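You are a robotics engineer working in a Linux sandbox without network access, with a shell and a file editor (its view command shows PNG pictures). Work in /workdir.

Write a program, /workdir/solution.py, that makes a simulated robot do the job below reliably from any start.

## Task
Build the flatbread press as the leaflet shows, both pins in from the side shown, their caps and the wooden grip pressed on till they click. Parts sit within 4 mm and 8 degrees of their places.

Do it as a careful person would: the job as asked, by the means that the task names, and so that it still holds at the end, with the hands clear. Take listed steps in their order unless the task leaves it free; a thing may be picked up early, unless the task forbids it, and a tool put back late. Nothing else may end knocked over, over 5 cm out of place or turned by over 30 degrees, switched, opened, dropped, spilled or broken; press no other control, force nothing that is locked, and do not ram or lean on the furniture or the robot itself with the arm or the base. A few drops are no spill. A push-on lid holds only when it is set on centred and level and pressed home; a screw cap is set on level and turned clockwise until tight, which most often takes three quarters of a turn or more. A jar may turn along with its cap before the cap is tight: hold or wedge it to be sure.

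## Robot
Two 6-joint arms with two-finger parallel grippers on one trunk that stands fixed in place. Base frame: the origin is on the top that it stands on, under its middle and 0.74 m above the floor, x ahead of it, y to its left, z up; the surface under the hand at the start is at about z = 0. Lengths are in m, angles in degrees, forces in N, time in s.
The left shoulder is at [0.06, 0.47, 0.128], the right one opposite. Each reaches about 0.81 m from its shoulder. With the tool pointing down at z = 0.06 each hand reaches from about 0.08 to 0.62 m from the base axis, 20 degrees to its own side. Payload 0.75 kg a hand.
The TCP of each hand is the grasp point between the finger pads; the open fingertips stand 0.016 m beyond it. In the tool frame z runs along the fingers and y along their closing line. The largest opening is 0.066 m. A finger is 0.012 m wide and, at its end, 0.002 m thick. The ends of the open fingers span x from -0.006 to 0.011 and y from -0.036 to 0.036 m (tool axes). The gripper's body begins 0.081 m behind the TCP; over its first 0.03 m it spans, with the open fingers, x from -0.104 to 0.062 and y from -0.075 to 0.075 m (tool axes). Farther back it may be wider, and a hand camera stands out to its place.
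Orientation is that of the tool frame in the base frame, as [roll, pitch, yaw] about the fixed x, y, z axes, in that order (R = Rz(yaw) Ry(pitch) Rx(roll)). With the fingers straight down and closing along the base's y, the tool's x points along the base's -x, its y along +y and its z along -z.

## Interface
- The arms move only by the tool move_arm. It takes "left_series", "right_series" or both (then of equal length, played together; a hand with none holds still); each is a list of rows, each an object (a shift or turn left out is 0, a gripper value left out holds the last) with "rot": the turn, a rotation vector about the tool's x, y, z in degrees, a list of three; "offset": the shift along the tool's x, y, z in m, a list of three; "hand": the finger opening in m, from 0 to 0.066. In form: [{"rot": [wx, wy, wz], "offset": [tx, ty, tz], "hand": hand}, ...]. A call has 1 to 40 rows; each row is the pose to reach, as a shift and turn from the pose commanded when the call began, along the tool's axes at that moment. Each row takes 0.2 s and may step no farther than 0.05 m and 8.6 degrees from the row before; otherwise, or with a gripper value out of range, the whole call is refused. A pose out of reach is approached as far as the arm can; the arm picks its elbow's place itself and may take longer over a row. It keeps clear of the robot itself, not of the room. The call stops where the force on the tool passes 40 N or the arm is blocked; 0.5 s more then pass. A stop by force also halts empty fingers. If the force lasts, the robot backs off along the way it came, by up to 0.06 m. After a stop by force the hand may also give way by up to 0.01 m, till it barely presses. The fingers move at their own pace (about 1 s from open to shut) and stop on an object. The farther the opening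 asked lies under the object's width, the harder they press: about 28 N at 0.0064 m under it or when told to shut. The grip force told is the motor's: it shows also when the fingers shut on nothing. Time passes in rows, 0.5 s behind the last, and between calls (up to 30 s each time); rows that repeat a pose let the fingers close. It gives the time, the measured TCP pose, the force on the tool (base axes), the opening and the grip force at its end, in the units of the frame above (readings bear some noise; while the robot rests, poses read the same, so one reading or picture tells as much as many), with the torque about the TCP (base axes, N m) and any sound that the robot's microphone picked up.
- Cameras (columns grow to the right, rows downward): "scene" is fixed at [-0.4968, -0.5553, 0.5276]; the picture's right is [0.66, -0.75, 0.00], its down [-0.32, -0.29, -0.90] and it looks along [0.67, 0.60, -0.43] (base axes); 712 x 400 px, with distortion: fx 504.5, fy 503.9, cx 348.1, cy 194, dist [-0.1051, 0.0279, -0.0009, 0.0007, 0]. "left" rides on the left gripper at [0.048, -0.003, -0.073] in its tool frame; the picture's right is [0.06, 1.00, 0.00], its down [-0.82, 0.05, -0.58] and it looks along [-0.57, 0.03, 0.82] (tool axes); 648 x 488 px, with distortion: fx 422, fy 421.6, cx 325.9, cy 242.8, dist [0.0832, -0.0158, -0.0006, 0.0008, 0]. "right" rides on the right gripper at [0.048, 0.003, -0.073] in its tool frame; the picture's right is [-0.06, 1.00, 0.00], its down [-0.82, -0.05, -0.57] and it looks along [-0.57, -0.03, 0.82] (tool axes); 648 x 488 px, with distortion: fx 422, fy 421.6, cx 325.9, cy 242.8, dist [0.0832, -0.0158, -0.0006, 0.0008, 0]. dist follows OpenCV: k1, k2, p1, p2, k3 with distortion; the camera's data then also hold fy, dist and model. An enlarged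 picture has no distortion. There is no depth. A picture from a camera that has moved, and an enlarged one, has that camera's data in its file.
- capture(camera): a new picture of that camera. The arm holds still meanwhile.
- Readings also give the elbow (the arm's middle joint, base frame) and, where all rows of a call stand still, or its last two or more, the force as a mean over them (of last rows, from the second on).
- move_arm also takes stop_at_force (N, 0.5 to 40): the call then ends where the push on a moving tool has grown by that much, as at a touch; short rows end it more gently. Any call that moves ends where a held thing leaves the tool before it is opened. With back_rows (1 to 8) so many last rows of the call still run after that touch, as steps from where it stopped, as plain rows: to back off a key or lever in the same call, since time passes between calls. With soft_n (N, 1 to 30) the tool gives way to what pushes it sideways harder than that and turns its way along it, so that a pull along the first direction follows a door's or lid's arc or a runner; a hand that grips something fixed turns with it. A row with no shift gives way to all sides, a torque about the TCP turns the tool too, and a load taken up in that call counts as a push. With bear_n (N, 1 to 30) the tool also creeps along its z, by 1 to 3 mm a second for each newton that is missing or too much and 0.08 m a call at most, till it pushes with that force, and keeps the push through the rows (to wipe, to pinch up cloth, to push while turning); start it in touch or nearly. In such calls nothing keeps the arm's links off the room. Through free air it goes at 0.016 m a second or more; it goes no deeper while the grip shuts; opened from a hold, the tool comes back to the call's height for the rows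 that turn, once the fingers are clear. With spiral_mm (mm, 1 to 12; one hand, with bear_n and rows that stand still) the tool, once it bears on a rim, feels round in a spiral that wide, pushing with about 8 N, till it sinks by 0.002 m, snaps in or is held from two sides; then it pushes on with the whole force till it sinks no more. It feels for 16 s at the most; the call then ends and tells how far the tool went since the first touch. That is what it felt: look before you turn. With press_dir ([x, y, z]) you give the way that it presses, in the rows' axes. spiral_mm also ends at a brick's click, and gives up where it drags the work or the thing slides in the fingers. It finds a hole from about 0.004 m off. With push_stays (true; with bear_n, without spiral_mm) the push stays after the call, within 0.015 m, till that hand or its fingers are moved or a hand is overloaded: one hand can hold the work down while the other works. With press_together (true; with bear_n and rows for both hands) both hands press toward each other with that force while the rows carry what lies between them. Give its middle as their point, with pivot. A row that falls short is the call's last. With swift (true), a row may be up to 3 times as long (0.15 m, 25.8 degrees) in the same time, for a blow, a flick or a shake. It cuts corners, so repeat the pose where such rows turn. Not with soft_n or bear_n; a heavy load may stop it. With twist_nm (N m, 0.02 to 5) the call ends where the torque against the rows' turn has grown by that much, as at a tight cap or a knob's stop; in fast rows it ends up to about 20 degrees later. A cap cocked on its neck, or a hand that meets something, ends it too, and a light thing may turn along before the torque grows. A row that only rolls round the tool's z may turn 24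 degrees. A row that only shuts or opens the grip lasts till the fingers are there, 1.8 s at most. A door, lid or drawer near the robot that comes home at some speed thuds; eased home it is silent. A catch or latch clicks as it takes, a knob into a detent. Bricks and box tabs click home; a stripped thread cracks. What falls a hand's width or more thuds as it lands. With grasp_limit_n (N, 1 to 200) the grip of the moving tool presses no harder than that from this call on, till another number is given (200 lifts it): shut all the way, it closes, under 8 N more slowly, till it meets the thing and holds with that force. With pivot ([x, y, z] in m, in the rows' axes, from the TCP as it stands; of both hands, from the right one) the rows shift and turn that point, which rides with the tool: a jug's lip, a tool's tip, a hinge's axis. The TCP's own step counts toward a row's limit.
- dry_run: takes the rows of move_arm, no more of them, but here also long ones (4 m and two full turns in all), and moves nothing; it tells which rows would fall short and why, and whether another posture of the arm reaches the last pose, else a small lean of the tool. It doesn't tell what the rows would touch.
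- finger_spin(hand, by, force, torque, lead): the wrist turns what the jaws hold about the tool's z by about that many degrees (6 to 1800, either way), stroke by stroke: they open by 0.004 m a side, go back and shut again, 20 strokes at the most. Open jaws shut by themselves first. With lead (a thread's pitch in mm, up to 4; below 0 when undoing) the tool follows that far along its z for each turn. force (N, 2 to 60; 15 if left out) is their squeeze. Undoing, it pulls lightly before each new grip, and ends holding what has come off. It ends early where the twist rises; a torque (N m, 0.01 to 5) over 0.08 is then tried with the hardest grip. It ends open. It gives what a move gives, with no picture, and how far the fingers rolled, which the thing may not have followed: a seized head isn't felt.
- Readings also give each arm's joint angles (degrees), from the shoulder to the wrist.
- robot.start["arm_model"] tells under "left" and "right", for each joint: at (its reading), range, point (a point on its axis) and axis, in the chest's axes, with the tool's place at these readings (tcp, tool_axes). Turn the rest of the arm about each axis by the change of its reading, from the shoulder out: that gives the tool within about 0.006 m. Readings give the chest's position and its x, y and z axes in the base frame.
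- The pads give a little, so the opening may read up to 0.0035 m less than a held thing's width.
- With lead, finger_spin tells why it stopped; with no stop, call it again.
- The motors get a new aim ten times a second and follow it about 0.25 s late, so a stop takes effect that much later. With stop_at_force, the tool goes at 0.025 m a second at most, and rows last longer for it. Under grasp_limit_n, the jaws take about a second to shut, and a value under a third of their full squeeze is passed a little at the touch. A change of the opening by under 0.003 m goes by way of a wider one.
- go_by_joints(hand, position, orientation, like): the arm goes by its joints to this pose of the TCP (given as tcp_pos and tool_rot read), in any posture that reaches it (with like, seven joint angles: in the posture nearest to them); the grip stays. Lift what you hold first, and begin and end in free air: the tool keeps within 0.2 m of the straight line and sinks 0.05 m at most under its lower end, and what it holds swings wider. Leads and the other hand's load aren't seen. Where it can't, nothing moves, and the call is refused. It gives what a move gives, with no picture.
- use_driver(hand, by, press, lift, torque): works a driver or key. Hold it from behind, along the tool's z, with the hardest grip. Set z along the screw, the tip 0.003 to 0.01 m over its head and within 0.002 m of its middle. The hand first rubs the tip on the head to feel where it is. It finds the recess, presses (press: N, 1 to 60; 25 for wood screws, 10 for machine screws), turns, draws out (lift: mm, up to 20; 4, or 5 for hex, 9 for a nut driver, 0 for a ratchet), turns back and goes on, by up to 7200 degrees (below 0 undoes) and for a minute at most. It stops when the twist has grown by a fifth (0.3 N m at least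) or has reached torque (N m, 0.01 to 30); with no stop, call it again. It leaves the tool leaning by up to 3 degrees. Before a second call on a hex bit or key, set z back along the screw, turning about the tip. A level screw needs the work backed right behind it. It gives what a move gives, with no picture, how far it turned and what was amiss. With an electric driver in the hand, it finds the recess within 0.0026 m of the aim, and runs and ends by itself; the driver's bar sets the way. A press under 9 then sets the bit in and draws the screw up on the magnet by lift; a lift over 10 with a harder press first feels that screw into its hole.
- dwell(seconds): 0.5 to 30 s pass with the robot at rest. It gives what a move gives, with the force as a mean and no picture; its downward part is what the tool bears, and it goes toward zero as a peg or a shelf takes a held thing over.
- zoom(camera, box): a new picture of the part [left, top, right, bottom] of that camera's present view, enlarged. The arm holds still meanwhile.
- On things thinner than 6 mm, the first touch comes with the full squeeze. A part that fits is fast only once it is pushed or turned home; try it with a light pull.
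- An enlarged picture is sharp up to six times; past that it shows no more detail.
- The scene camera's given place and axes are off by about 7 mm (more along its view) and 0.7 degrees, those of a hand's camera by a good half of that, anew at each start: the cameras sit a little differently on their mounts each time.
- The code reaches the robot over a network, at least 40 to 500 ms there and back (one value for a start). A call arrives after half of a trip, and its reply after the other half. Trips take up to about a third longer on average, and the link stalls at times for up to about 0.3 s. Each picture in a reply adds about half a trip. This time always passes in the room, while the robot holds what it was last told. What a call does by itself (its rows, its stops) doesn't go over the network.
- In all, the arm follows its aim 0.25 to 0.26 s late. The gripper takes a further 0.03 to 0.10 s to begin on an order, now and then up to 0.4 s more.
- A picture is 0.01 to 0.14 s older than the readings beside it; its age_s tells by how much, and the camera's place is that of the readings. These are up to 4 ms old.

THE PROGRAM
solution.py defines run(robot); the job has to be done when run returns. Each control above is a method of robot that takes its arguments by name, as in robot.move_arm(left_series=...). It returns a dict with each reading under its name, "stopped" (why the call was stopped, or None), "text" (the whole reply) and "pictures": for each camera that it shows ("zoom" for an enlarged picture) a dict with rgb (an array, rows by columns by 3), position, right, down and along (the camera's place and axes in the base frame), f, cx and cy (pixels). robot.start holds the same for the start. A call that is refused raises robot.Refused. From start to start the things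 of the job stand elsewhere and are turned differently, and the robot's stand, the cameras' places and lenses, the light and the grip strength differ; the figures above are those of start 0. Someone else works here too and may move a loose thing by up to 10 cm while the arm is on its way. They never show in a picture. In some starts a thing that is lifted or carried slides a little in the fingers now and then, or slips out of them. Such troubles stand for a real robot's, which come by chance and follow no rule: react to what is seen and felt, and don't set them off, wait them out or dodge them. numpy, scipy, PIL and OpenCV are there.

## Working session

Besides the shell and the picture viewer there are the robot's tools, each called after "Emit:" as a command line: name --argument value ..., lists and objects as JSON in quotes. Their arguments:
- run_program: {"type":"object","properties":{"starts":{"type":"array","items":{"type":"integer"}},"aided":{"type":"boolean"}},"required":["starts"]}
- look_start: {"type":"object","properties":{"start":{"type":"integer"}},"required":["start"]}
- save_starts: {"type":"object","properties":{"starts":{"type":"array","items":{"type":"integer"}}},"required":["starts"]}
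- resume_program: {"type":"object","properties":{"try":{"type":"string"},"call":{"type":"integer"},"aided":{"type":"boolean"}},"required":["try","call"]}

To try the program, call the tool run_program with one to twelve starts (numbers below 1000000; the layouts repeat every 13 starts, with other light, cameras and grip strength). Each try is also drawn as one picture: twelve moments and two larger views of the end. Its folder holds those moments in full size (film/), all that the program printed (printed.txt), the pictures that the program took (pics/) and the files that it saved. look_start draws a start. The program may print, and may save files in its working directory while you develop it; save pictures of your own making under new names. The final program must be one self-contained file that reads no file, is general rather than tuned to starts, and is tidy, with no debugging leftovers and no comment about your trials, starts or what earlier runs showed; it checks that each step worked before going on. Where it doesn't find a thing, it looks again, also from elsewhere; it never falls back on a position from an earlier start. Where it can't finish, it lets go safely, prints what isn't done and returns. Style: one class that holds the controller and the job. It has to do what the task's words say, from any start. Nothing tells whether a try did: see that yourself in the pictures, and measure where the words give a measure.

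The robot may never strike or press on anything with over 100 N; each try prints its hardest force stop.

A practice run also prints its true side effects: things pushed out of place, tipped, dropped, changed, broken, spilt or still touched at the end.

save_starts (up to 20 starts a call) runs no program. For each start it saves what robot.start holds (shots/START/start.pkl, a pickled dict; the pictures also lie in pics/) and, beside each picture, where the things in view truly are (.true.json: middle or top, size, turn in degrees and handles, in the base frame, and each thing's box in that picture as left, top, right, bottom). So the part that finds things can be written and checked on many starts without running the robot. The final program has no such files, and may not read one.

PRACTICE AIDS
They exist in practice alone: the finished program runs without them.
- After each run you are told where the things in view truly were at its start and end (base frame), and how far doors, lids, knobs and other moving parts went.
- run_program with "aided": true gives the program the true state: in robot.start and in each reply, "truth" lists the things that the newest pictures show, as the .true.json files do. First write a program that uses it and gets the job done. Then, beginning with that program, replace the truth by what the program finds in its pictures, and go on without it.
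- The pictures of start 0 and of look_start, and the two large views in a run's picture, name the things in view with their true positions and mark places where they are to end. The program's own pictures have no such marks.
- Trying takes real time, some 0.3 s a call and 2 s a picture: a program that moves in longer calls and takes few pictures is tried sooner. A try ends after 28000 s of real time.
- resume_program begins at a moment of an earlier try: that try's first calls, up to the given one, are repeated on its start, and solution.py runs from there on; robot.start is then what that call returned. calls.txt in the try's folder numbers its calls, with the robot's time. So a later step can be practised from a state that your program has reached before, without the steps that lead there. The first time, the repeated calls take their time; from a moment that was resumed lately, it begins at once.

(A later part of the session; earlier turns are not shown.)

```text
#855  found base [215.6 25.8 0.0 | -0.2 -0.1 1.4]
#857 SEARCH base [0.216 0.026 0.02 ]
#859  found base [215.7 25.8 0.0 | -0.2 -0.2 1.3]
Trouble: the base can't be made out.
#859 LET GO [None, None]
#861 review
#863 SEARCH base [0.216 0.026 0.02 ]
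#865  found base [215.8 25.5 0.2 | -0.2 -0.2 1.3]
#867 SEARCH base [0.216 0.026 0.02 ]
#869  found base [215.5 25.4 0.1 | -0.2 -0.1 1.3]
#871 SEARCH base [0.215 0.025 0.02 ]
#873  found base [215.7 25.6 -0.1 | -0.3 -0.2 1.4]
#875 SEARCH base [0.216 0.026 0.02 ]
#877  found base [215.6 25.4 -0.1 | -0.2 -0.2 1.3]
#879 SEARCH base [0.216 0.025 0.02 ]
#881  found base [215.4 25.5 0.0 | -0.4 -0.2 1.4]
#885 judge high pin 0.84(189) [-11.8   0.2   0. ] lever 0.98(63) [-0.3  1.  -0.1] swing 1.8
#887 judge low cap 0.90(167) [ 0.2 -0.3 -0.5] low pin 0.76(105) [-0.5  0.8 -0.6] lever 0.78(176) [0.6 0.1 0.1] swing 2.6
#888 == mount plate t=1762 cpu=414
#890 TRUTH pin off 13 {'centre': [0.122, 0.012, 0.054], 'size': [0.02, 0.02, 0.07], 'yaw': -1.0, 'tilt': 88, 'foot_top_z': [0.039, 0.069]}
#890 SEARCH plate [0.219 0.024 0.028]
#892 TRUTH plate off 1000 {'centre': [0.234, 0.027, 0.033], 'size': [0.152, 0.182, 0.026], 'yaw': -88.0, 'tilt': 0, 'foot_top_z': [0.02, 0.046]}
#894  found plate [215.9 23.6 16.0 | 1.3 -1.4 -177.2]
#896 SEARCH plate [0.213 0.024 0.024]
#900  found plate [215.9 23.8 15.7 | 1.5 -1.2 -176.8]
#902 SEARCH plate [0.213 0.024 0.024]
#906  found plate [215.6 24.2 15.9 | 1.5 -1.2 -176.8]
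#908 SEARCH plate [0.213 0.024 0.024]
#910  found plate [215.8 24.8 17.1 | 1.0 0.6 -176.4]
#912 SEARCH plate [0.213 0.025 0.025]
#914  found plate [216.0 24.8 17.1 | -0.8 -0.8 -0.2]
#916 SEARCH plate [0.219 0.025 0.025]
#920  found plate [215.6 24.0 15.8 | 1.4 -1.4 -176.8]
Trouble: the plate can't be made out.
#920 LET GO [None, None]
Not done: plate, high cap, grip
#922 end t=1843 cpu=437 rss=235

start 36: the program ran to its end; ended at 926 s after 653 calls; force stops 1, the hardest at 46 N; side effects: none; picture: runs/032_start36/film.png
truly, at the start (base frame, m): press base middle [0.197, -0.038, 0.033], turned 95.0 degrees; press plate middle [0.087, -0.297, 0.013], turned -107.0 degrees; press lever middle [0.159, 0.137, 0.008], turned 103.0 degrees; hinge pin middle [0.242, 0.276, 0.016], turned 180.0 degrees; hinge pin middle [0.178, 0.276, 0.016], turned 180.0 degrees; wooden grip middle [-0.03, 0.139, 0.012], turned 61.0 degrees; pin cap middle [0.243, -0.198, 0.01], turned -172.0 degrees; pin cap middle [0.298, -0.186, 0.01], turned -140.0 degrees
truly, at the end (base frame, m): press base middle [0.237, -0.022, 0.033], turned 54.0 degrees; press plate middle [0.225, -0.012, 0.033], turned 54.0 degrees; press lever middle [0.225, -0.013, 0.054], turned 54.0 degrees; hinge pin middle [0.16, 0.036, 0.033], turned -36.0 degrees; hinge pin middle [0.316, -0.078, 0.053], turned 144.0 degrees; wooden grip middle [0.119, 0.064, 0.054], turned 54.0 degrees; pin cap middle [0.141, 0.009, 0.033], turned -36.0 degrees; pin cap middle [0.297, -0.105, 0.053], turned 144.0 degrees
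98(147) 0.91(23) 1.00(128) | 0.97(253) 0.93(55) 0.98(73)
#546    look [-6.   0.5 -0.3] [1.1 0.  0.4] 0.99(151) 1.00(25) 1.00(128) | 0.97(250) 0.90(49) 0.98(65)
#555    look [-6.4  0.2  0.2] [ 0.1 -0.   0.7] 0.95(149) 0.78(27) 0.98(129) | 0.88(204) 0.88(25) 0.00(0)
#560 press [-6.4  0.5  0.4]
   #562 heard: snap
#568 judge high cap 0.97(187) [ 2.3  0.1 -0.2] swing -0.8
#570 state base [235.3 -20.3 -0.5 | -0.0 0.1 144.1] high pin [-0.0 -0.4 -0.5 | 0.0 -0.1 0.0] high cap [2.3 0.5 -0.7 | 1.2 0.2 -0.1]
#570 == mount grip t=803 cpu=192
#584 take left grip True 22.9 [-4.7 0.0 10.1 | 179.0 0.1 179.9]
#595    look [-43.5   3.4  -0.8] [1.8 0.1 0.8] 0.73(354) 0.60(199) 0.93(200) | 0.90(403) 0.88(174) 0.85(168)
#599    look [-40.6   0.6   0. ] [-0.2  0.6 -0.1] 0.75(363) 0.64(189) 0.94(198) | 0.93(411) 0.98(174) 0.85(173)
#605    look [-29.7  -0.   -0.2] [-0.4 -0.1 -0.2] 0.83(255) 0.78(153) 0.99(172) | 0.95(286) 0.98(165) 0.94(158)
#608    look [-24.3   0.7  -0.4] [-0.6 -0.2 -0.2] 0.87(216) 0.83(144) 0.98(168) | 0.94(251) 0.97(131) 0.95(158)
#612    look [-17.7  -0.    0.3] [-0.6  0.1 -0. ] 0.83(175) 0.76(113) 0.95(172) | 0.93(238) 0.97(117) 0.95(159)
#616    look [-9.4  0.3 -0.3] [-0.8  0.1 -0.2] 0.90(140) 0.97(67) 0.94(178) | 0.94(182) 0.98(83) 0.95(159)
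#620    look [-3.6 -0.   0.2] [-0.4  0.5 -0.5] 1.00(97) 1.00(51) 0.95(181) | 0.94(199) 0.98(89) 0.95(152)
#620 press [-3.6 -0.   0.2]
   #624 heard: snap
#627    look [ 0.5  0.1 -0.1] [-0.3  0.2 -0.1] 0.93(70) 0.99(40) 0.94(185) | 0.90(156) 0.98(51) 0.95(143)
#630    look [ 0.4  0.2 -0.2] [0.3 0.3 0.2] 0.98(77) 1.00(41) 0.94(185) | 0.88(185) 0.99(51) 0.93(142)
#633    look [0.3 0.1 0.1] [-1.   0.1  0.3] 0.88(81) 0.99(41) 0.95(184) | 0.91(173) 0.89(51) 0.95(144)
#636    look [-0.5  0.1  0.1] [-1.2 -0.1  0.1] 0.90(84) 1.00(42) 0.97(184) | 0.96(209) 0.99(87) 0.95(145)
#639    look [-0.6  0.1  0. ] [-1.  -0.   0.1] 0.98(84) 1.00(43) 0.96(180) | 0.89(224) 0.83(88) 0.95(140)
#644 judge grip 0.93(418) [-0.7  0.1  0. ] swing 0.1
#646 state base [236.8 -22.1 -0.2 | -0.3 0.0 144.3] high cap [-0.0 -0.0 0.0 | -0.0 0.0 -0.0] grip [0.0 0.0 0.4 | -0.2 0.0 -0.3]
#646 review
#650 judge high cap 0.95(170) [ 1.3  0.1 -0.5] high pin 0.80(105) [-0.6  0.8 -1. ] lever 0.83(74) [-0.7 -0.7 -0. ] swing 2.3
#652 judge grip 0.79(234) [-1.2  0.3  0.4] low cap 0.88(169) [ 1.5 -0.  -0.1] low pin 0.76(101) [-0.4  0.5 -0.8] lever 0.93(104) [-0.8 -0.3  0.1] plate 1.00(142) [ 0.4 -0.  -0. ] swing 0.6
The press is built.
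#653 end t=926 cpu=227 rss=228

start 37: the program ran to its end; ended at 1890 s after 1198 calls; force stops 3, the hardest at 57 N; side effects: none; picture: runs/032_start37/film.png
truly, at the start (base frame, m): press base middle [0.191, 0.037, 0.033], turned 0.0 degrees; press plate middle [0.04, -0.286, 0.013], turned -41.0 degrees; press lever middle [0.051, 0.212, 0.008], turned 97.0 degrees; hinge pin middle [0.192, 0.326, 0.016], turned 180.0 degrees; hinge pin middle [0.128, 0.326, 0.016], turned 180.0 degrees; wooden grip middle [-0.039, 0.307, 0.012], turned 110.0 degrees; pin cap middle [0.195, -0.11, 0.01], turned 148.0 degrees; pin cap middle [0.254, -0.201, 0.01], turned -164.0 degrees
truly, at the end (base frame, m): press base middle [0.196, 0.068, 0.033], turned 6.0 degrees; press plate middle [0.195, 0.083, 0.033], turned 6.0 degrees; press lever middle [0.051, 0.212, 0.008], turned 97.0 degrees; hinge pin middle [0.192, 0.326, 0.016], turned 180.0 degrees; hinge pin middle [0.128, 0.325, 0.016], turned 0.0 degrees; wooden grip middle [-0.039, 0.307, 0.012], turned 110.0 degrees; pin cap middle [0.195, -0.11, 0.01], turned 148.0 degrees; pin cap middle [0.254, -0.201, 0.01], turned -164.0 degrees
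) [ 0.2 -0.4  0.4] 
#323 state base [197.5 66.2 -3.1 | -0.2 -0.3 96.4] plate [0.2 -0.4 0.4 | 0.2 -0.2 0.5]
#323 == mount low pin t=680 cpu=159
#343 take left low pin False 37.9 
#372 take left low pin False 37.8 
#401 take left low pin False 37.8 
#430 take left low pin False 38.0 
#452 take left low pin False 38.3 
Trouble: the low pin can't be picked up.
#452 LET GO [None, None]
#454 review
#459 judge plate 0.79(155) [ 1.5 -0.9 -0. ] 
#460 == mount low pin t=873 cpu=167
#498 take left low pin False 37.8 
#519 take left low pin False 38.0 
#540 take left low pin False 38.1 
#563 take left low pin False 38.1 
#584 take left low pin False 38.0 
Trouble: the low pin can't be picked up.
#584 LET GO [None, None]
#586 review
#590 judge plate 0.86(201) [ 0.6 -0.7 -0.1] 
#591 == mount low pin t=1057 cpu=175
#612 take left low pin False 38.0 
#634 take left low pin False 37.9 
#657 take left low pin False 38.2 
#678 take left low pin False 37.8 
#703 take left low pin False 38.3 
Trouble: the low pin can't be picked up.
#703 LET GO [None, None]
#705 review
#709 judge plate 0.74(228) [ 1.3 -0.3 -0.1] 
#710 == mount low pin t=1222 cpu=182
#733 take left low pin False 38.1 
#755 take left low pin False 37.8 
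#778 take left low pin False 38.0 
#800 take left low pin False 37.8 
#822 take left low pin False 38.3 
Trouble: the low pin can't be picked up.
#822 LET GO [None, None]
#824 review
#828 judge plate 0.84(180) [ 0.1 -0.9 -0.2] 
#829 == mount low pin t=1388 cpu=190
#849 take left low pin False 38.0 
#871 take left low pin False 38.2 
#892 take left low pin False 37.9 
#914 take left low pin False 37.6 
#952 take left low pin False 38.0 
Trouble: the low pin can't be picked up.
#952 LET GO [None, None]
#954 review
#958 judge plate 0.84(225) [ 0.3 -0.6 -0.2] 
#959 == mount low pin t=1568 cpu=198
#981 take left low pin False 38.1 
#1003 take left low pin False 38.1 
#1024 take left low pin False 37.8 
#1045 take left low pin False 37.8 
#1067 take left low pin False 37.9 
Trouble: the low pin can't be picked up.
#1067 LET GO [None, None]
#1069 review
#1073 judge plate 0.80(200) [ 0.2 -1.   0.1] 
#1074 == mount low pin t=1730 cpu=206
#1094 take left low pin False 38.0 
#1116 take left low pin False 38.1 
#1137 take left low pin False 38.1 
#1158 take left low pin False 37.8 
#1196 take left low pin False 37.8 
Trouble: the low pin can't be picked up.
#1196 LET GO [None, None]
Not done: low pin, low cap, lever, high pin, high cap, grip
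#1198 end t=1890 cpu=212 rss=233
```

```bash
cd /workdir; ls; wc -l src/*.py dev/*.py; ls runs | tail -20; cat solution.py
```

```text
dev
old
pics
runs
shots
solution.py
src
start0
   173 src/a_geom.py
   194 src/b_parts.py
    85 src/c_arm.py
   265 src/d_vision.py
   263 src/e_move.py
   219 src/f_look.py
   129 src/g_hold.py
   139 src/h_site.py
   296 src/i_steps.py
    24 dev/a_dead.py
    26 dev/a_model.py
    13 dev/a_room.py
    12 dev/a_steps.py
    24 dev/a_true.py
    27 dev/basic.py
    29 dev/dbg.py
    86 dev/dims.py
    17 dev/f_base.py
    33 dev/f_fing.py
    33 dev/f_rest.py
   121 dev/load.py
    13 dev/mont.py
    17 dev/offline.py
   121 dev/p1_geom.py
    40 dev/p2_arm.py
   179 dev/p3_vision.py
    53 dev/p4_parts.py
    32 dev/par.py
    34 dev/replay029.py
    25 dev/worlds.py
  2722 total
024_start3
025_start3
026_start3
027_start3
028_start3
029_start3
030_start3
031_start3
032_start26
032_start27
032_start28
032_start29
032_start30
032_start31
032_start32
032_start33
032_start34
032_start35
032_start36
032_start37
exec(open('/workdir/dev/load.py').read())
def run(robot):
    Dev(Rec(robot)).build()
```

```bash
cd /workdir; cat src/a_geom.py src/b_parts.py src/c_arm.py
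```

```text
"""Builds the flatbread press with two arms, guided by shapes fitted to the camera pictures."""
import re
from functools import lru_cache
from heapq import heappop, heappush
from itertools import accumulate, groupby, product, takewhile
from types import SimpleNamespace as Bag

import cv2
import numpy as np
from scipy.optimize import least_squares
from scipy.spatial import ConvexHull
from scipy.spatial.transform import Rotation

MM = 0.001
DEG = np.pi / 180
EYE = np.eye(4)
inv = np.linalg.inv
norm = np.linalg.norm


# ---------------------------------------------------------------- poses

def pose(position=(0, 0, 0), rotation=np.eye(3)):
    T = np.eye(4)
    T[:3, :3], T[:3, 3] = rotation, position
    return T


def shift(x=0.0, y=0.0, z=0.0):
    """A shift given in millimetres."""
    return pose((x * MM, y * MM, z * MM))


def turn(axis, degrees):
    return from_twist(np.eye(6)[3 + "xyz".index(axis)] * degrees * DEG)


def on_table(x, y, yaw, z=0.0):
    return pose((x, y, z)) @ turn("z", yaw)


def pointing(heading, tilt=0):
    """The tool with its camera facing the heading and its fingers down, leaning ahead by the tilt."""
    return turn("z", heading) @ turn("y", 180 - tilt)


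def apply(T, points):
    return np.asarray(points, float) @ T[..., :3, :3].swapaxes(-1, -2) + (T[:3, 3] if T.ndim == 2 else T[:, None, :3, 3])


def from_twist(v):
    return pose(v[:3], cv2.Rodrigues(np.array(v[3:], float))[0])


def to_twist(T):
    return np.concatenate([T[..., :3, 3], Rotation.from_matrix(T[..., :3, :3]).as_rotvec()], -1)


def apart(A, B):
    """Distance in millimetres and angle in degrees between two poses."""
    twist = to_twist(inv(A) @ B)
    return norm(twist[..., :3], axis=-1) / MM, norm(twist[..., 3:], axis=-1) / DEG


def adjoint(T):
    R = T[:3, :3]
    return np.block([[R, np.cross(T[:3, 3], R.T).T], [np.zeros((3, 3)), R]])


def yaw_of(T):
    return np.arctan2(T[1, 0], T[0, 0]) / DEG


def wrap(degrees):
    return (degrees + 180) % 360 - 180


def unit(v):
    return v / (norm(v, axis=-1, keepdims=True) + 1e-12)


def spread(mm, degrees):
    """Six standard deviations of a pose, from millimetres and degrees."""
    return np.r_[np.ones(3) * mm * MM, np.ones(3) * degrees * DEG]


# ---------------------------------------------------------------- shapes (given in mm)

def solid(points, rounding=0.0, trust=1.0):
    """A convex body: its planes, and its edges with the normals of the faces beside them."""
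    points = np.asarray(points, float) * MM
    hull = ConvexHull(points)
    normals, edges = hull.equations[:, :3], {}
    for i, (corners, neighbours) in enumerate(zip(hull.simplices, hull.neighbors)):
        for k, j in enumerate(neighbours):
            if i < j and normals[i] @ normals[j] < 0.99999:
                a, b = sorted(np.delete(corners, k))
                edges[a, b] = np.r_[points[a], points[b], normals[i], normals[j]]
    first = np.unique(hull.equations.round(5) + 0.0, axis=0, return_index=True)[1]
    return Bag(points=points, planes=hull.equations[first], rounding=rounding * MM, trust=trust,
               edges=np.array([edges[k] for k in sorted(edges)]))


def block(xs, ys, zs, rounding=0.5, trust=1.0):
    return solid(list(product(xs, ys, zs)), rounding, trust)


def lathe(profile, sides, axis="x", trust=1.0):
    """A round or polygonal body from (place along the axis, radius) pairs."""
    angles = (np.arange(sides) + 0.5) * 2 * np.pi / sides
    points = np.array([(h, r * np.cos(a), r * np.sin(a)) for h, r in profile for a in angles])
    return solid(points if axis == "x" else points[:, [1, 2, 0]], trust=trust)


def rod(a, b, radius):
    u, v = np.linalg.svd([np.subtract(b, a)])[2][1:]
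    return solid([end + radius * (u * np.cos(t) + v * np.sin(t)) for end in (a, b) for t in np.arange(10) * np.pi / 5])


def line(points, normal, trust):
    """Edges that lie in a flat face."""
    points = np.asarray(points, float) * MM
    return Bag(edges=np.c_[points[:-1], points[1:], np.tile(normal, (len(points) - 1, 2))], rounding=0.0, trust=trust, planes=None)


def rim(centre, normal, radius, sides=24):
    """The mouth of a level hole."""
    angles = (np.arange(sides + 1) + 0.5)[:, None] * 2 * np.pi / sides
    return line(centre + radius * (np.cos(angles) * np.cross(normal, (0, 0, 1)) + np.sin(angles) * (0, 0, 1)), normal, 0.6)


def shape(*pieces, spacing=0.97):
    """Joins solids and lines into one shape with points strewn along all its edges."""
    rows = []
    for k, piece in enumerate(pieces):
        for a, b, n1, n2 in piece.edges.reshape(-1, 4, 3):
            count = int(norm(b - a) / (spacing * MM)) + 1
            along = (np.arange(count)[:, None] + 0.5) / count
            rest = np.r_[unit(b - a), n1, n2, piece.rounding, piece.trust, k, piece.planes is None]
            rows.append(np.c_[a + along * (b - a), np.tile(rest, (count, 1))])
    rows = np.vstack(rows)
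    n1, n2 = rows[:, 6:9], rows[:, 9:12]
    bend = (n1 * n2).sum(1)
    solids = [(k, piece) for k, piece in enumerate(pieces) if piece.planes is not None]
    skin = np.vstack([piece.points for _, piece in solids] + [rows[:, :3]])
    return Bag(core=rows[:, :3] - rows[:, 12:13] * (n1 + n2) / (1 + bend[:, None]), tangent=rows[:, 3:6], n1=n1, n2=n2,
               rounding=rows[:, 12], trust=rows[:, 13], owner=rows[:, 14], sharp=(bend < 0.8) | (rows[:, 15] > 0),
               solids=solids, skin=skin[np.unique(np.floor(skin / (9 * MM)), axis=0, return_index=True)[1]])


def gap(form, placed, points, far=0.04):
    """How far each point lies outside the placed shape, up to a distance that counts as far."""
    local, result = apply(inv(placed), points), np.full(len(points), far)
    close = np.flatnonzero(((local > form.skin.min(0) - far) & (local < form.skin.max(0) + far)).all(1))
    for _, piece in form.solids:
        box = np.maximum(piece.points.min(0) - local[close], local[close] - piece.points.max(0)).max(1)
        near = close[box < far]
        result[near] = np.minimum(result[near], np.maximum(
            box[box < far], (local[near] @ piece.planes[:, :3].T + piece.planes[:, 3]).max(1)))
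    return result


def hidden(form, eye, points, margin=0.0, owner=None):
    """Which of the points (in the shape's frame) lie behind one of its solids."""
    result = np.zeros(len(points), bool)
    for k, piece in form.solids:
        start = piece.planes[:, :3] @ eye + piece.planes[:, 3] - margin
        slope = (points - eye) @ piece.planes[:, :3].T
        crossing = -start / np.where(np.abs(slope) < 1e-12, 1e-12, slope)
        enter = np.where(slope < 0, crossing, 0).max(1)
        leave = np.where(slope < 0, 1, crossing).min(1)
        result |= (enter < np.minimum(leave, 1)) & (True if owner is None else owner != k)
    return result


# ---------------------------------------------------------------- the parts and the robot (mm)
# Each part's x is its working direction: to the low fork, the lug, the peg, the tip or the bore's mouth.

OPEN = 66
FORK, CHEEK = 96.8, 19.9
LOW_HOLE, HIGH_HOLE, LUG_HOLE = 34.7, 54.1, 14.7
PEG_ROOT, PEG_END, PIN_TIP = 209.4, 235.4, 62.0


def base_shape():
    pieces = [lathe([(8, 78), (10, 80), (18, 80), (20, 78)], 72, "z", trust=0.6)]
    for end, height in ((1, LOW_HOLE), (-1, HIGH_HOLE)):
        pieces.append(block((end * 70, end * 108), (-15.7, 15.7), (8.5, 18), trust=0.3))
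        for side in (1, -1):
            pieces.append(block((end * 85, end * 108.6), (side * 9, side * CHEEK), (8, height + 11.8)))
            pieces.append(rim((end * FORK, side * CHEEK, height), (0, side, 0), 4.5))
    return shape(*pieces)


def plate_shape():
    return shape(lathe([(0, 76), (4.9, 76)], 72, "z"), block((-50.3, 106.8), (-8, 8), (3, 26)),
                 *[rim((FORK, 8 * side, LUG_HOLE), (0, side, 0), 4.5) for side in (1, -1)])


def lever_shape():
    form = shape(block((-10.6, PEG_ROOT), (-8, 8), (-8, 8)),
                 lathe([(PEG_ROOT, 3.7), (PEG_ROOT + 1.4, 5.1), (PEG_END - 1.4, 5.1), (PEG_END, 3.7)], 32),
                 *[rim((0, 8 * side, 0), (0, side, 0), 4.6) for side in (1, -1)])
    form.trust *= np.where((np.abs(form.core[:, 0] - 100 * MM) < 90 * MM), 0.2, 1)    # only its ends tell where it lies lengthwise
    return form


def pin_shape():
    return shape(lathe([(-8, 8.6), (-6.6, 10), (6.6, 10), (8, 8.6)], 32),
                 lathe([(8, 2.8), (9, 3.8), (PIN_TIP - 1, 3.8), (PIN_TIP, 2.8)], 32))


def socket_shape(half, groove, radius, bore, chamfer):
    """An eight-sided cap or grip: a solid piece and a bored piece with a groove between them."""
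    pieces = [lathe([(a, radius - c), (a + c, radius), (b - c, radius), (b, radius - c)], 8)
              for a, b, c in ((-half, groove, chamfer), (groove, half, 0.7))]
    return shape(*pieces, rim((half, 0, 0), (1, 0, 0), bore, 8))


def on_leaflet(across, up):
    """A point of the printed face, from its lower edge's middle; the leaflet's x points to its back."""
    return up * np.cos(60 * DEG), across, 3 + up * np.sin(60 * DEG)


def leaflet_shape():
    rules = [((-200, up), (200, up)) for up in (94, 181, 268)] + [((0, 8), (0, 94))]
    rules += [((across, 94), (across, 268)) for across in (-100, 0, 100)]
    rules += [((-210, 0), (210, 0), (210, 300), (-210, 300), (-210, 0))]
    stand = [(x, y, z) for y in (-210, 210) for x, z in ((2, 0), (152, 262), (193, 0))]
    normal = (-np.sin(60 * DEG), 0, np.cos(60 * DEG))
    return shape(solid(stand, trust=0.0), *[line([on_leaflet(*p) for p in rule], normal, 1.0) for rule in rules], spacing=9)


def finger_pieces(side, opening):
    """One finger and its knuckle at an opening in millimetres, in the tool's frame."""
    tip = [(x, side * (opening / 2 + y), 16) for x in (-0.9, 9) for y in (-0.1, 1.8)]
    root = [(x, side * (opening / 2 + y), -45) for x in (-23.6, 21) for y in (6.3, 29)]
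    knuckle = [(x, side * (opening / 2 + y), z) for y in (9, 45) for x, z in ((19, -33), (28, -45), (28, -70), (3, -70))]
    return solid(tip + root), solid(knuckle, trust=0.0)


@lru_cache(maxsize=None)
def finger_shape(opening):
    return shape(*finger_pieces(1, opening), *finger_pieces(-1, opening), spacing=8)


def fingertip_shape(opening):
    """The fingers with only the outline of their ends to be looked for in pictures."""
    form = shape(*finger_pieces(1, opening), *finger_pieces(-1, opening))
    form.trust, form.sharp = form.trust * (form.core[:, 2] > -30 * MM), np.zeros_like(form.sharp)
    return form


def stand_shape(chains):
    """The trunk with its mast, and the feet of the arms."""
    feet = [rod((x, y, 0), (x, y, top), radius) for x, y in (chain.points[0, :2] / MM for chain in chains)
            for top, radius in ((15, 122), (80, 74), (150, 56))]
    return shape(rod((0, 0, 0), (0, 0, 42), 52), rod((0, 0, 0), (0, 0, 110), 37), rod((0, 0, 100), (-135, 0, 600), 22),
                 *feet, spacing=50)


GRIPPER = shape(block((-26, 26), (-75, 75), (-100, -70)), block((-104, -48), (-24, 24), (-140, -100)),
                block((38, 62), (-11, 11), (-92, -66)), block((-40, 22), (-24, 24), (-150, -100)),
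                block((-22, 22), (-36, 36), (-225, -150)), spacing=14)

# rests: the ways in which the part comes to rest on the table; middle: of its bulk; width: between the fingers;
# colour: bounds of its tones against the table's; area: bounds of its patch seen from above, in mm².
GREY = (-42, -18, 8), (60, 6, 33)
KINDS = {
    "base": Bag(form=base_shape(), rests=[EYE], middle=(0, 0, 20), size=220, match=0.72, width=39.8,
                colour=((-150, -150, 34), (20, -8, 300)), area=(7000, 45000)),
    "plate": Bag(form=plate_shape(), rests=[EYE], middle=(3, 0, 8), size=180, match=0.72, width=16, colour=GREY, area=(8000, 28000)),
    "lever": Bag(form=lever_shape(), rests=[shift(z=8)], middle=(110, 0, 0), size=246, match=0.6, width=16, colour=GREY, area=(1500, 8000)),
    "pin": Bag(form=pin_shape(), rests=[shift(z=16), shift(z=10.7) @ turn("y", 6.5)], middle=(0, 0, 0), size=70, match=0.72, width=20,
               colour=((-300, -18, 6), (-45, 10, 33)), area=(120, 900)),
    "cap": Bag(form=socket_shape(9, -2.2, 10.55, 4.45, 0.6), rests=[shift(z=9.75)], middle=(0, 0, 0), size=25, match=0.72, width=19.5,
               colour=((-150, 52, -40), (20, 300, 40)), area=(150, 1400)),
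    "grip": Bag(form=socket_shape(34, 6.6, 13, 5.75, 1.4), rests=[shift(z=12)], middle=(0, 0, 0), size=68, match=0.72, width=24,
                colour=((-80, 13, -70), (20, 48, -10)), area=(900, 3600)),
    "rest": Bag(form=shape(block((8, 54), (-46, 46), (-16, 3)), block((-12, 74), (-11, 11), (-16, -8)), spacing=9)),
    "leaflet": Bag(form=leaflet_shape()),
}
PARTS = "base", "plate", "low pin", "low cap", "lever", "high pin", "high cap", "grip"


def kind(name):
    return KINDS[name.split()[-1]]


def lying(place):
    """How freely a part that rests like this may lie elsewhere on its support."""
    upright = np.arange(3) == np.abs(place[2, :3]).argmax()
    return spread(np.where(upright, 0.3, 30), np.where(upright, 20, 0.3))


PAD = shift(3.5, 0, 10)    # the middle of the finger pads' ends


def grasp(point, heading=0, tilt=0):
    """The tool's pose in a part's frame, with the pads round a point of it (mm)."""
    return shift(*point) @ pointing(heading, tilt) @ inv(PAD)


# Where each part belongs on its mate, and so in the base's frame.
MATES = {"plate": ("base", shift(z=20)), "lever": ("base", shift(-FORK, 0, HIGH_HOLE)),
         "grip": ("lever", shift(PEG_ROOT + 34) @ turn("z", 180))}
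for hinge, hole in (("low", (FORK, 0, LOW_HOLE)), ("high", (-FORK, 0, HIGH_HOLE))):
    MATES[hinge + " pin"] = "base", shift(*hole) @ shift(y=-CHEEK - 8) @ turn("z", 90)
    MATES[hinge + " cap"] = hinge + " pin", shift(PIN_TIP - 0.5) @ turn("z", 180)
SEATS = {"base": EYE}
for part_name in PARTS[1:]:
    SEATS[part_name] = SEATS[MATES[part_name][0]] @ MATES[part_name][1]

# pads, heading, tilts: how the fingers take the part, the plainest first; rolls: how it may be turned about its axis;
# nose: the point that meets its mate first; tail: the point steered after that; axis: the way it goes in;
# mouth, stop: how far from its seat the two meet, and the guiding ends; sight: how well it must be lined up;
# play: how it may lie once it is mounted; fit: how far its nose may then be off its seat.
ROLLS = 0, 15, -15, 30, -30
HANDLING = {
    "plate": Bag(pads=(9, 0, 19), heading=0, tilts=(0, -10, 10, 20, -20), rolls=(0,), nose=(FORK, 0, LUG_HOLE), tail=(FORK, 0, LUG_HOLE),
                 axis=(0, 0, -1), mouth=23.5, stop=2.5, sight=(1.5, 0.5, 9), fit=(1.6, 2, 1.5),
                 play=spread((2, 2, 0.2), (0.2, 0.2, 2))),
    "lever": Bag(pads=(104, 0, 2), heading=180, tilts=(0, -10, 10, 20, -20), rolls=(0,), nose=(0, 0, 0), tail=(0, 0, 0),
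                 axis=(0, 0, -1), mouth=20, stop=2.5, sight=(1.5, 0.5, 9), fit=(1.6, 2, 1.5),
                 play=spread((2, 1, 0.3), (0.3, 0.2, 3))),
    "pin": Bag(pads=(-3, 0, -2), heading=0, tilts=(10, 5, 0), rolls=ROLLS, nose=(PIN_TIP, 0, 0), tail=(0, 0, 0),
               axis=(1, 0, 0), mouth=54, stop=2.5, sight=(9, 0.7, 0.7), fit=(4.5, 3, 3),
               play=spread((5, 0.4, 0.5), (0.1, 0.5, 0.5))),
    "cap": Bag(pads=(-1, 0, 1), heading=0, tilts=(25, 20, 30, 35, 15, 40, 10), rolls=ROLLS, nose=(9, 0, 0), tail=(5, 0, 0),
               axis=(1, 0, 0), mouth=9.5, stop=5.5, sight=(9, 0.6, 0.6), fit=(3.5, 3, 3),
               play=spread((3, 0.5, 0.5), (30, 1, 1))),
    "grip": Bag(pads=(-8, 0, 0), heading=0, tilts=(15, 0, -15, 30, -30), rolls=(0,), nose=(34, 0, 0), tail=(0, 0, 0),
                axis=(1, 0, 0), mouth=26, stop=3.5, sight=(9, 0.6, 0.6), fit=(3, 3, 3),
                play=spread((5, 0.5, 0.5), (20, 0.5, 0.5))),
}

# Poses of the nearly shut hand whose fingertips back a pin's head, in the pin's frame.
NARROW = 7
BRACES = [(tip, shift(-8) @ turn("x", roll) @ pointing(heading, tilt) @ pose(-tip))
          for tip, heading, tilts in ((np.array((-0.9, 0, 16)) * MM, 0, (40, 50)), (np.array((9, 0, 16)) * MM, 180, (-25, -35)))
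          for roll in ROLLS + (45, -45) for tilt in tilts]


@lru_cache(maxsize=None)
def press_shape(mounted):
    """The base with the mounted parts in their seats."""
    return shape(*[solid(apply(SEATS[name], piece.points) / MM, piece.rounding / MM, piece.trust * (1 if name == "base" else 0.2))
                   for name in ("base", *mounted) for _, piece in kind(name).form.solids], spacing=2)


def handling(name):
    return HANDLING[name.split()[-1]]


def grasps_of(name):
    how = handling(name)
    return np.array([grasp(how.pads, how.heading, tilt) for tilt in how.tilts])


def short_of(name, distance):
    """The shift that leaves a part so many mm short of its seat."""
    return shift(*np.multiply(handling(name).axis, -distance))


def stroke(end, turned, driven):
    """How the base moves when it is dragged by one fork (end 1: the low one): like a cart with its axle beyond the middle."""
    return shift(-end * 55) @ turn("z", turned) @ shift(end * 55 + driven)


# ---------------------------------------------------------------- arm kinematics

PLAY = np.array([0.3, 0.65, 0.46, 0.18, 0.15, 0.25]) * DEG    # how far friction lets each joint trail its aim
CREEP = np.array([0.035, 0.03, 0.08, 0.2, 0.15, 0.01])        # share of that lag that it makes up in a second
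STIFFNESS = np.array([1.0, 2.5, 2.6, 1.6, 0.5, 0.5]) / DEG    # of the joints, in N m for each radian


def read_pose(reply, hand):
    return pose(reply[hand + "_tcp_pos"], Rotation.from_euler("xyz", reply[hand + "_tool_rot"], degrees=True).as_matrix())


def make_chain(start, hand):
    """The arm's six working joints as lines in the base frame, at the start's readings."""
    model = start["arm_model"][hand]
    chest = pose(start["chest position"], np.array(start["chest axes"]).T)
    used = [k for k, (low, high) in enumerate(model["range"]) if high > low]
    points = apply(chest, np.array(model["point"])[used])
    axes = unit(np.array(model["axis"])[used] @ chest[:3, :3].T)
    twists = np.zeros((6, 4, 4))
    twists[:, :3, :3], twists[:, :3, 3] = np.cross(np.eye(3), axes[:, None]), np.cross(points, axes)
    shoulder, elbow, wrist = points[[1, 2, 4]] / MM
    bones = [(k, shape(rod(a, b, 38), spacing=25)) for k, a, b in ((1, (shoulder + elbow) / 2, elbow), (2, elbow, wrist))]
    return Bag(used=used, at=np.array(model["at"])[used] * DEG, limits=np.array(model["range"])[used].T * DEG,
               points=points, axes=axes, twists=twists, bones=bones, tool=read_pose(start, hand))


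def forward(chain, joints):
    """The tool's pose and the motion of each link, for one set of joint angles or many."""
    angle = (joints - chain.at)[..., None, None]
    steps = EYE + np.sin(angle) * chain.twists + (1 - np.cos(angle)) * (chain.twists @ chain.twists)
    links = np.array(list(accumulate(np.moveaxis(steps, -3, 0), np.matmul)))
    return links[5] @ chain.tool, links


def jacobian(chain, joints):
    """The tool's twist, in its own axes, for a turn of each joint."""
    tool, links = forward(chain, joints)
    local = np.moveaxis(inv(tool) @ links, 0, -3)
    axes, points = ((local[..., :3, :3] @ v[..., None])[..., 0] for v in (chain.axes, chain.points))
    return np.concatenate([np.cross(points + local[..., :3, 3], axes), axes], -1).swapaxes(-1, -2)


def solve_joints(chain, goals, joints):
    """Joint angles near the given ones that put the tool at each goal, and whether they do."""
    joints = joints + np.zeros(goals.shape[:-2] + (6,))
    for _ in range(16):
        error = to_twist(inv(forward(chain, joints)[0]) @ goals)
        found = np.abs(error).max(-1) < 2e-5
        if found.all():
            break
        J = jacobian(chain, joints)
        step = np.linalg.solve(J.swapaxes(-1, -2) @ J + 1e-6 * np.eye(6), J.swapaxes(-1, -2) @ error[..., None])[..., 0]
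        joints = joints + step / np.maximum(1, np.abs(step).max(-1, keepdims=True) / 0.3)
    return joints, found


def first_guess(chain, goals):
    """An elbow-up posture turned toward each goal."""
    joints = np.array([0, 0, 80, 0, 100, 0]) * DEG + np.zeros(goals.shape[:-2] + (6,))
    wrist = (goals @ inv(chain.tool) @ np.r_[chain.points[4], 1])[..., :3] - chain.points[0]
    joints[..., 0] = np.arctan2(wrist[..., 1], wrist[..., 0]) * chain.axes[0, 2]
    rest = inv(forward(chain, joints)[0]) @ goals
    roll = np.arctan2(rest[..., 1, 0] - rest[..., 0, 1], rest[..., 0, 0] + rest[..., 1, 1])
    joints[..., 5] = roll * (chain.axes[5] @ chain.tool[:3, 2])
    return joints


def freedom(chain, joints):
    """Degrees left to the nearest joint limit, or to a stretched elbow or wrist."""
    low, high = chain.limits + np.array([[0, 0, 18, 75, 0, 0], [0, 0, 0, -75, 0, 0]]) * DEG
    low[4] = 12 * DEG
    return np.minimum(joints - low, high - joints).min(-1) / DEG


def between(corners, step=1.5):
    """Joint angles along straight stretches between the corners, a few degrees apart."""
    return np.vstack([corners[:1]] + [np.linspace(a, b, int(np.abs(b - a).max() / (step * DEG)) + 2)[1:]
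                                      for a, b in zip(corners, corners[1:])])


def yielded(lead, play, seconds):
    """How far joints turn whose aims lead them by so much."""
    return lead - np.clip(lead, -play, play) * (1 - CREEP) ** seconds
```

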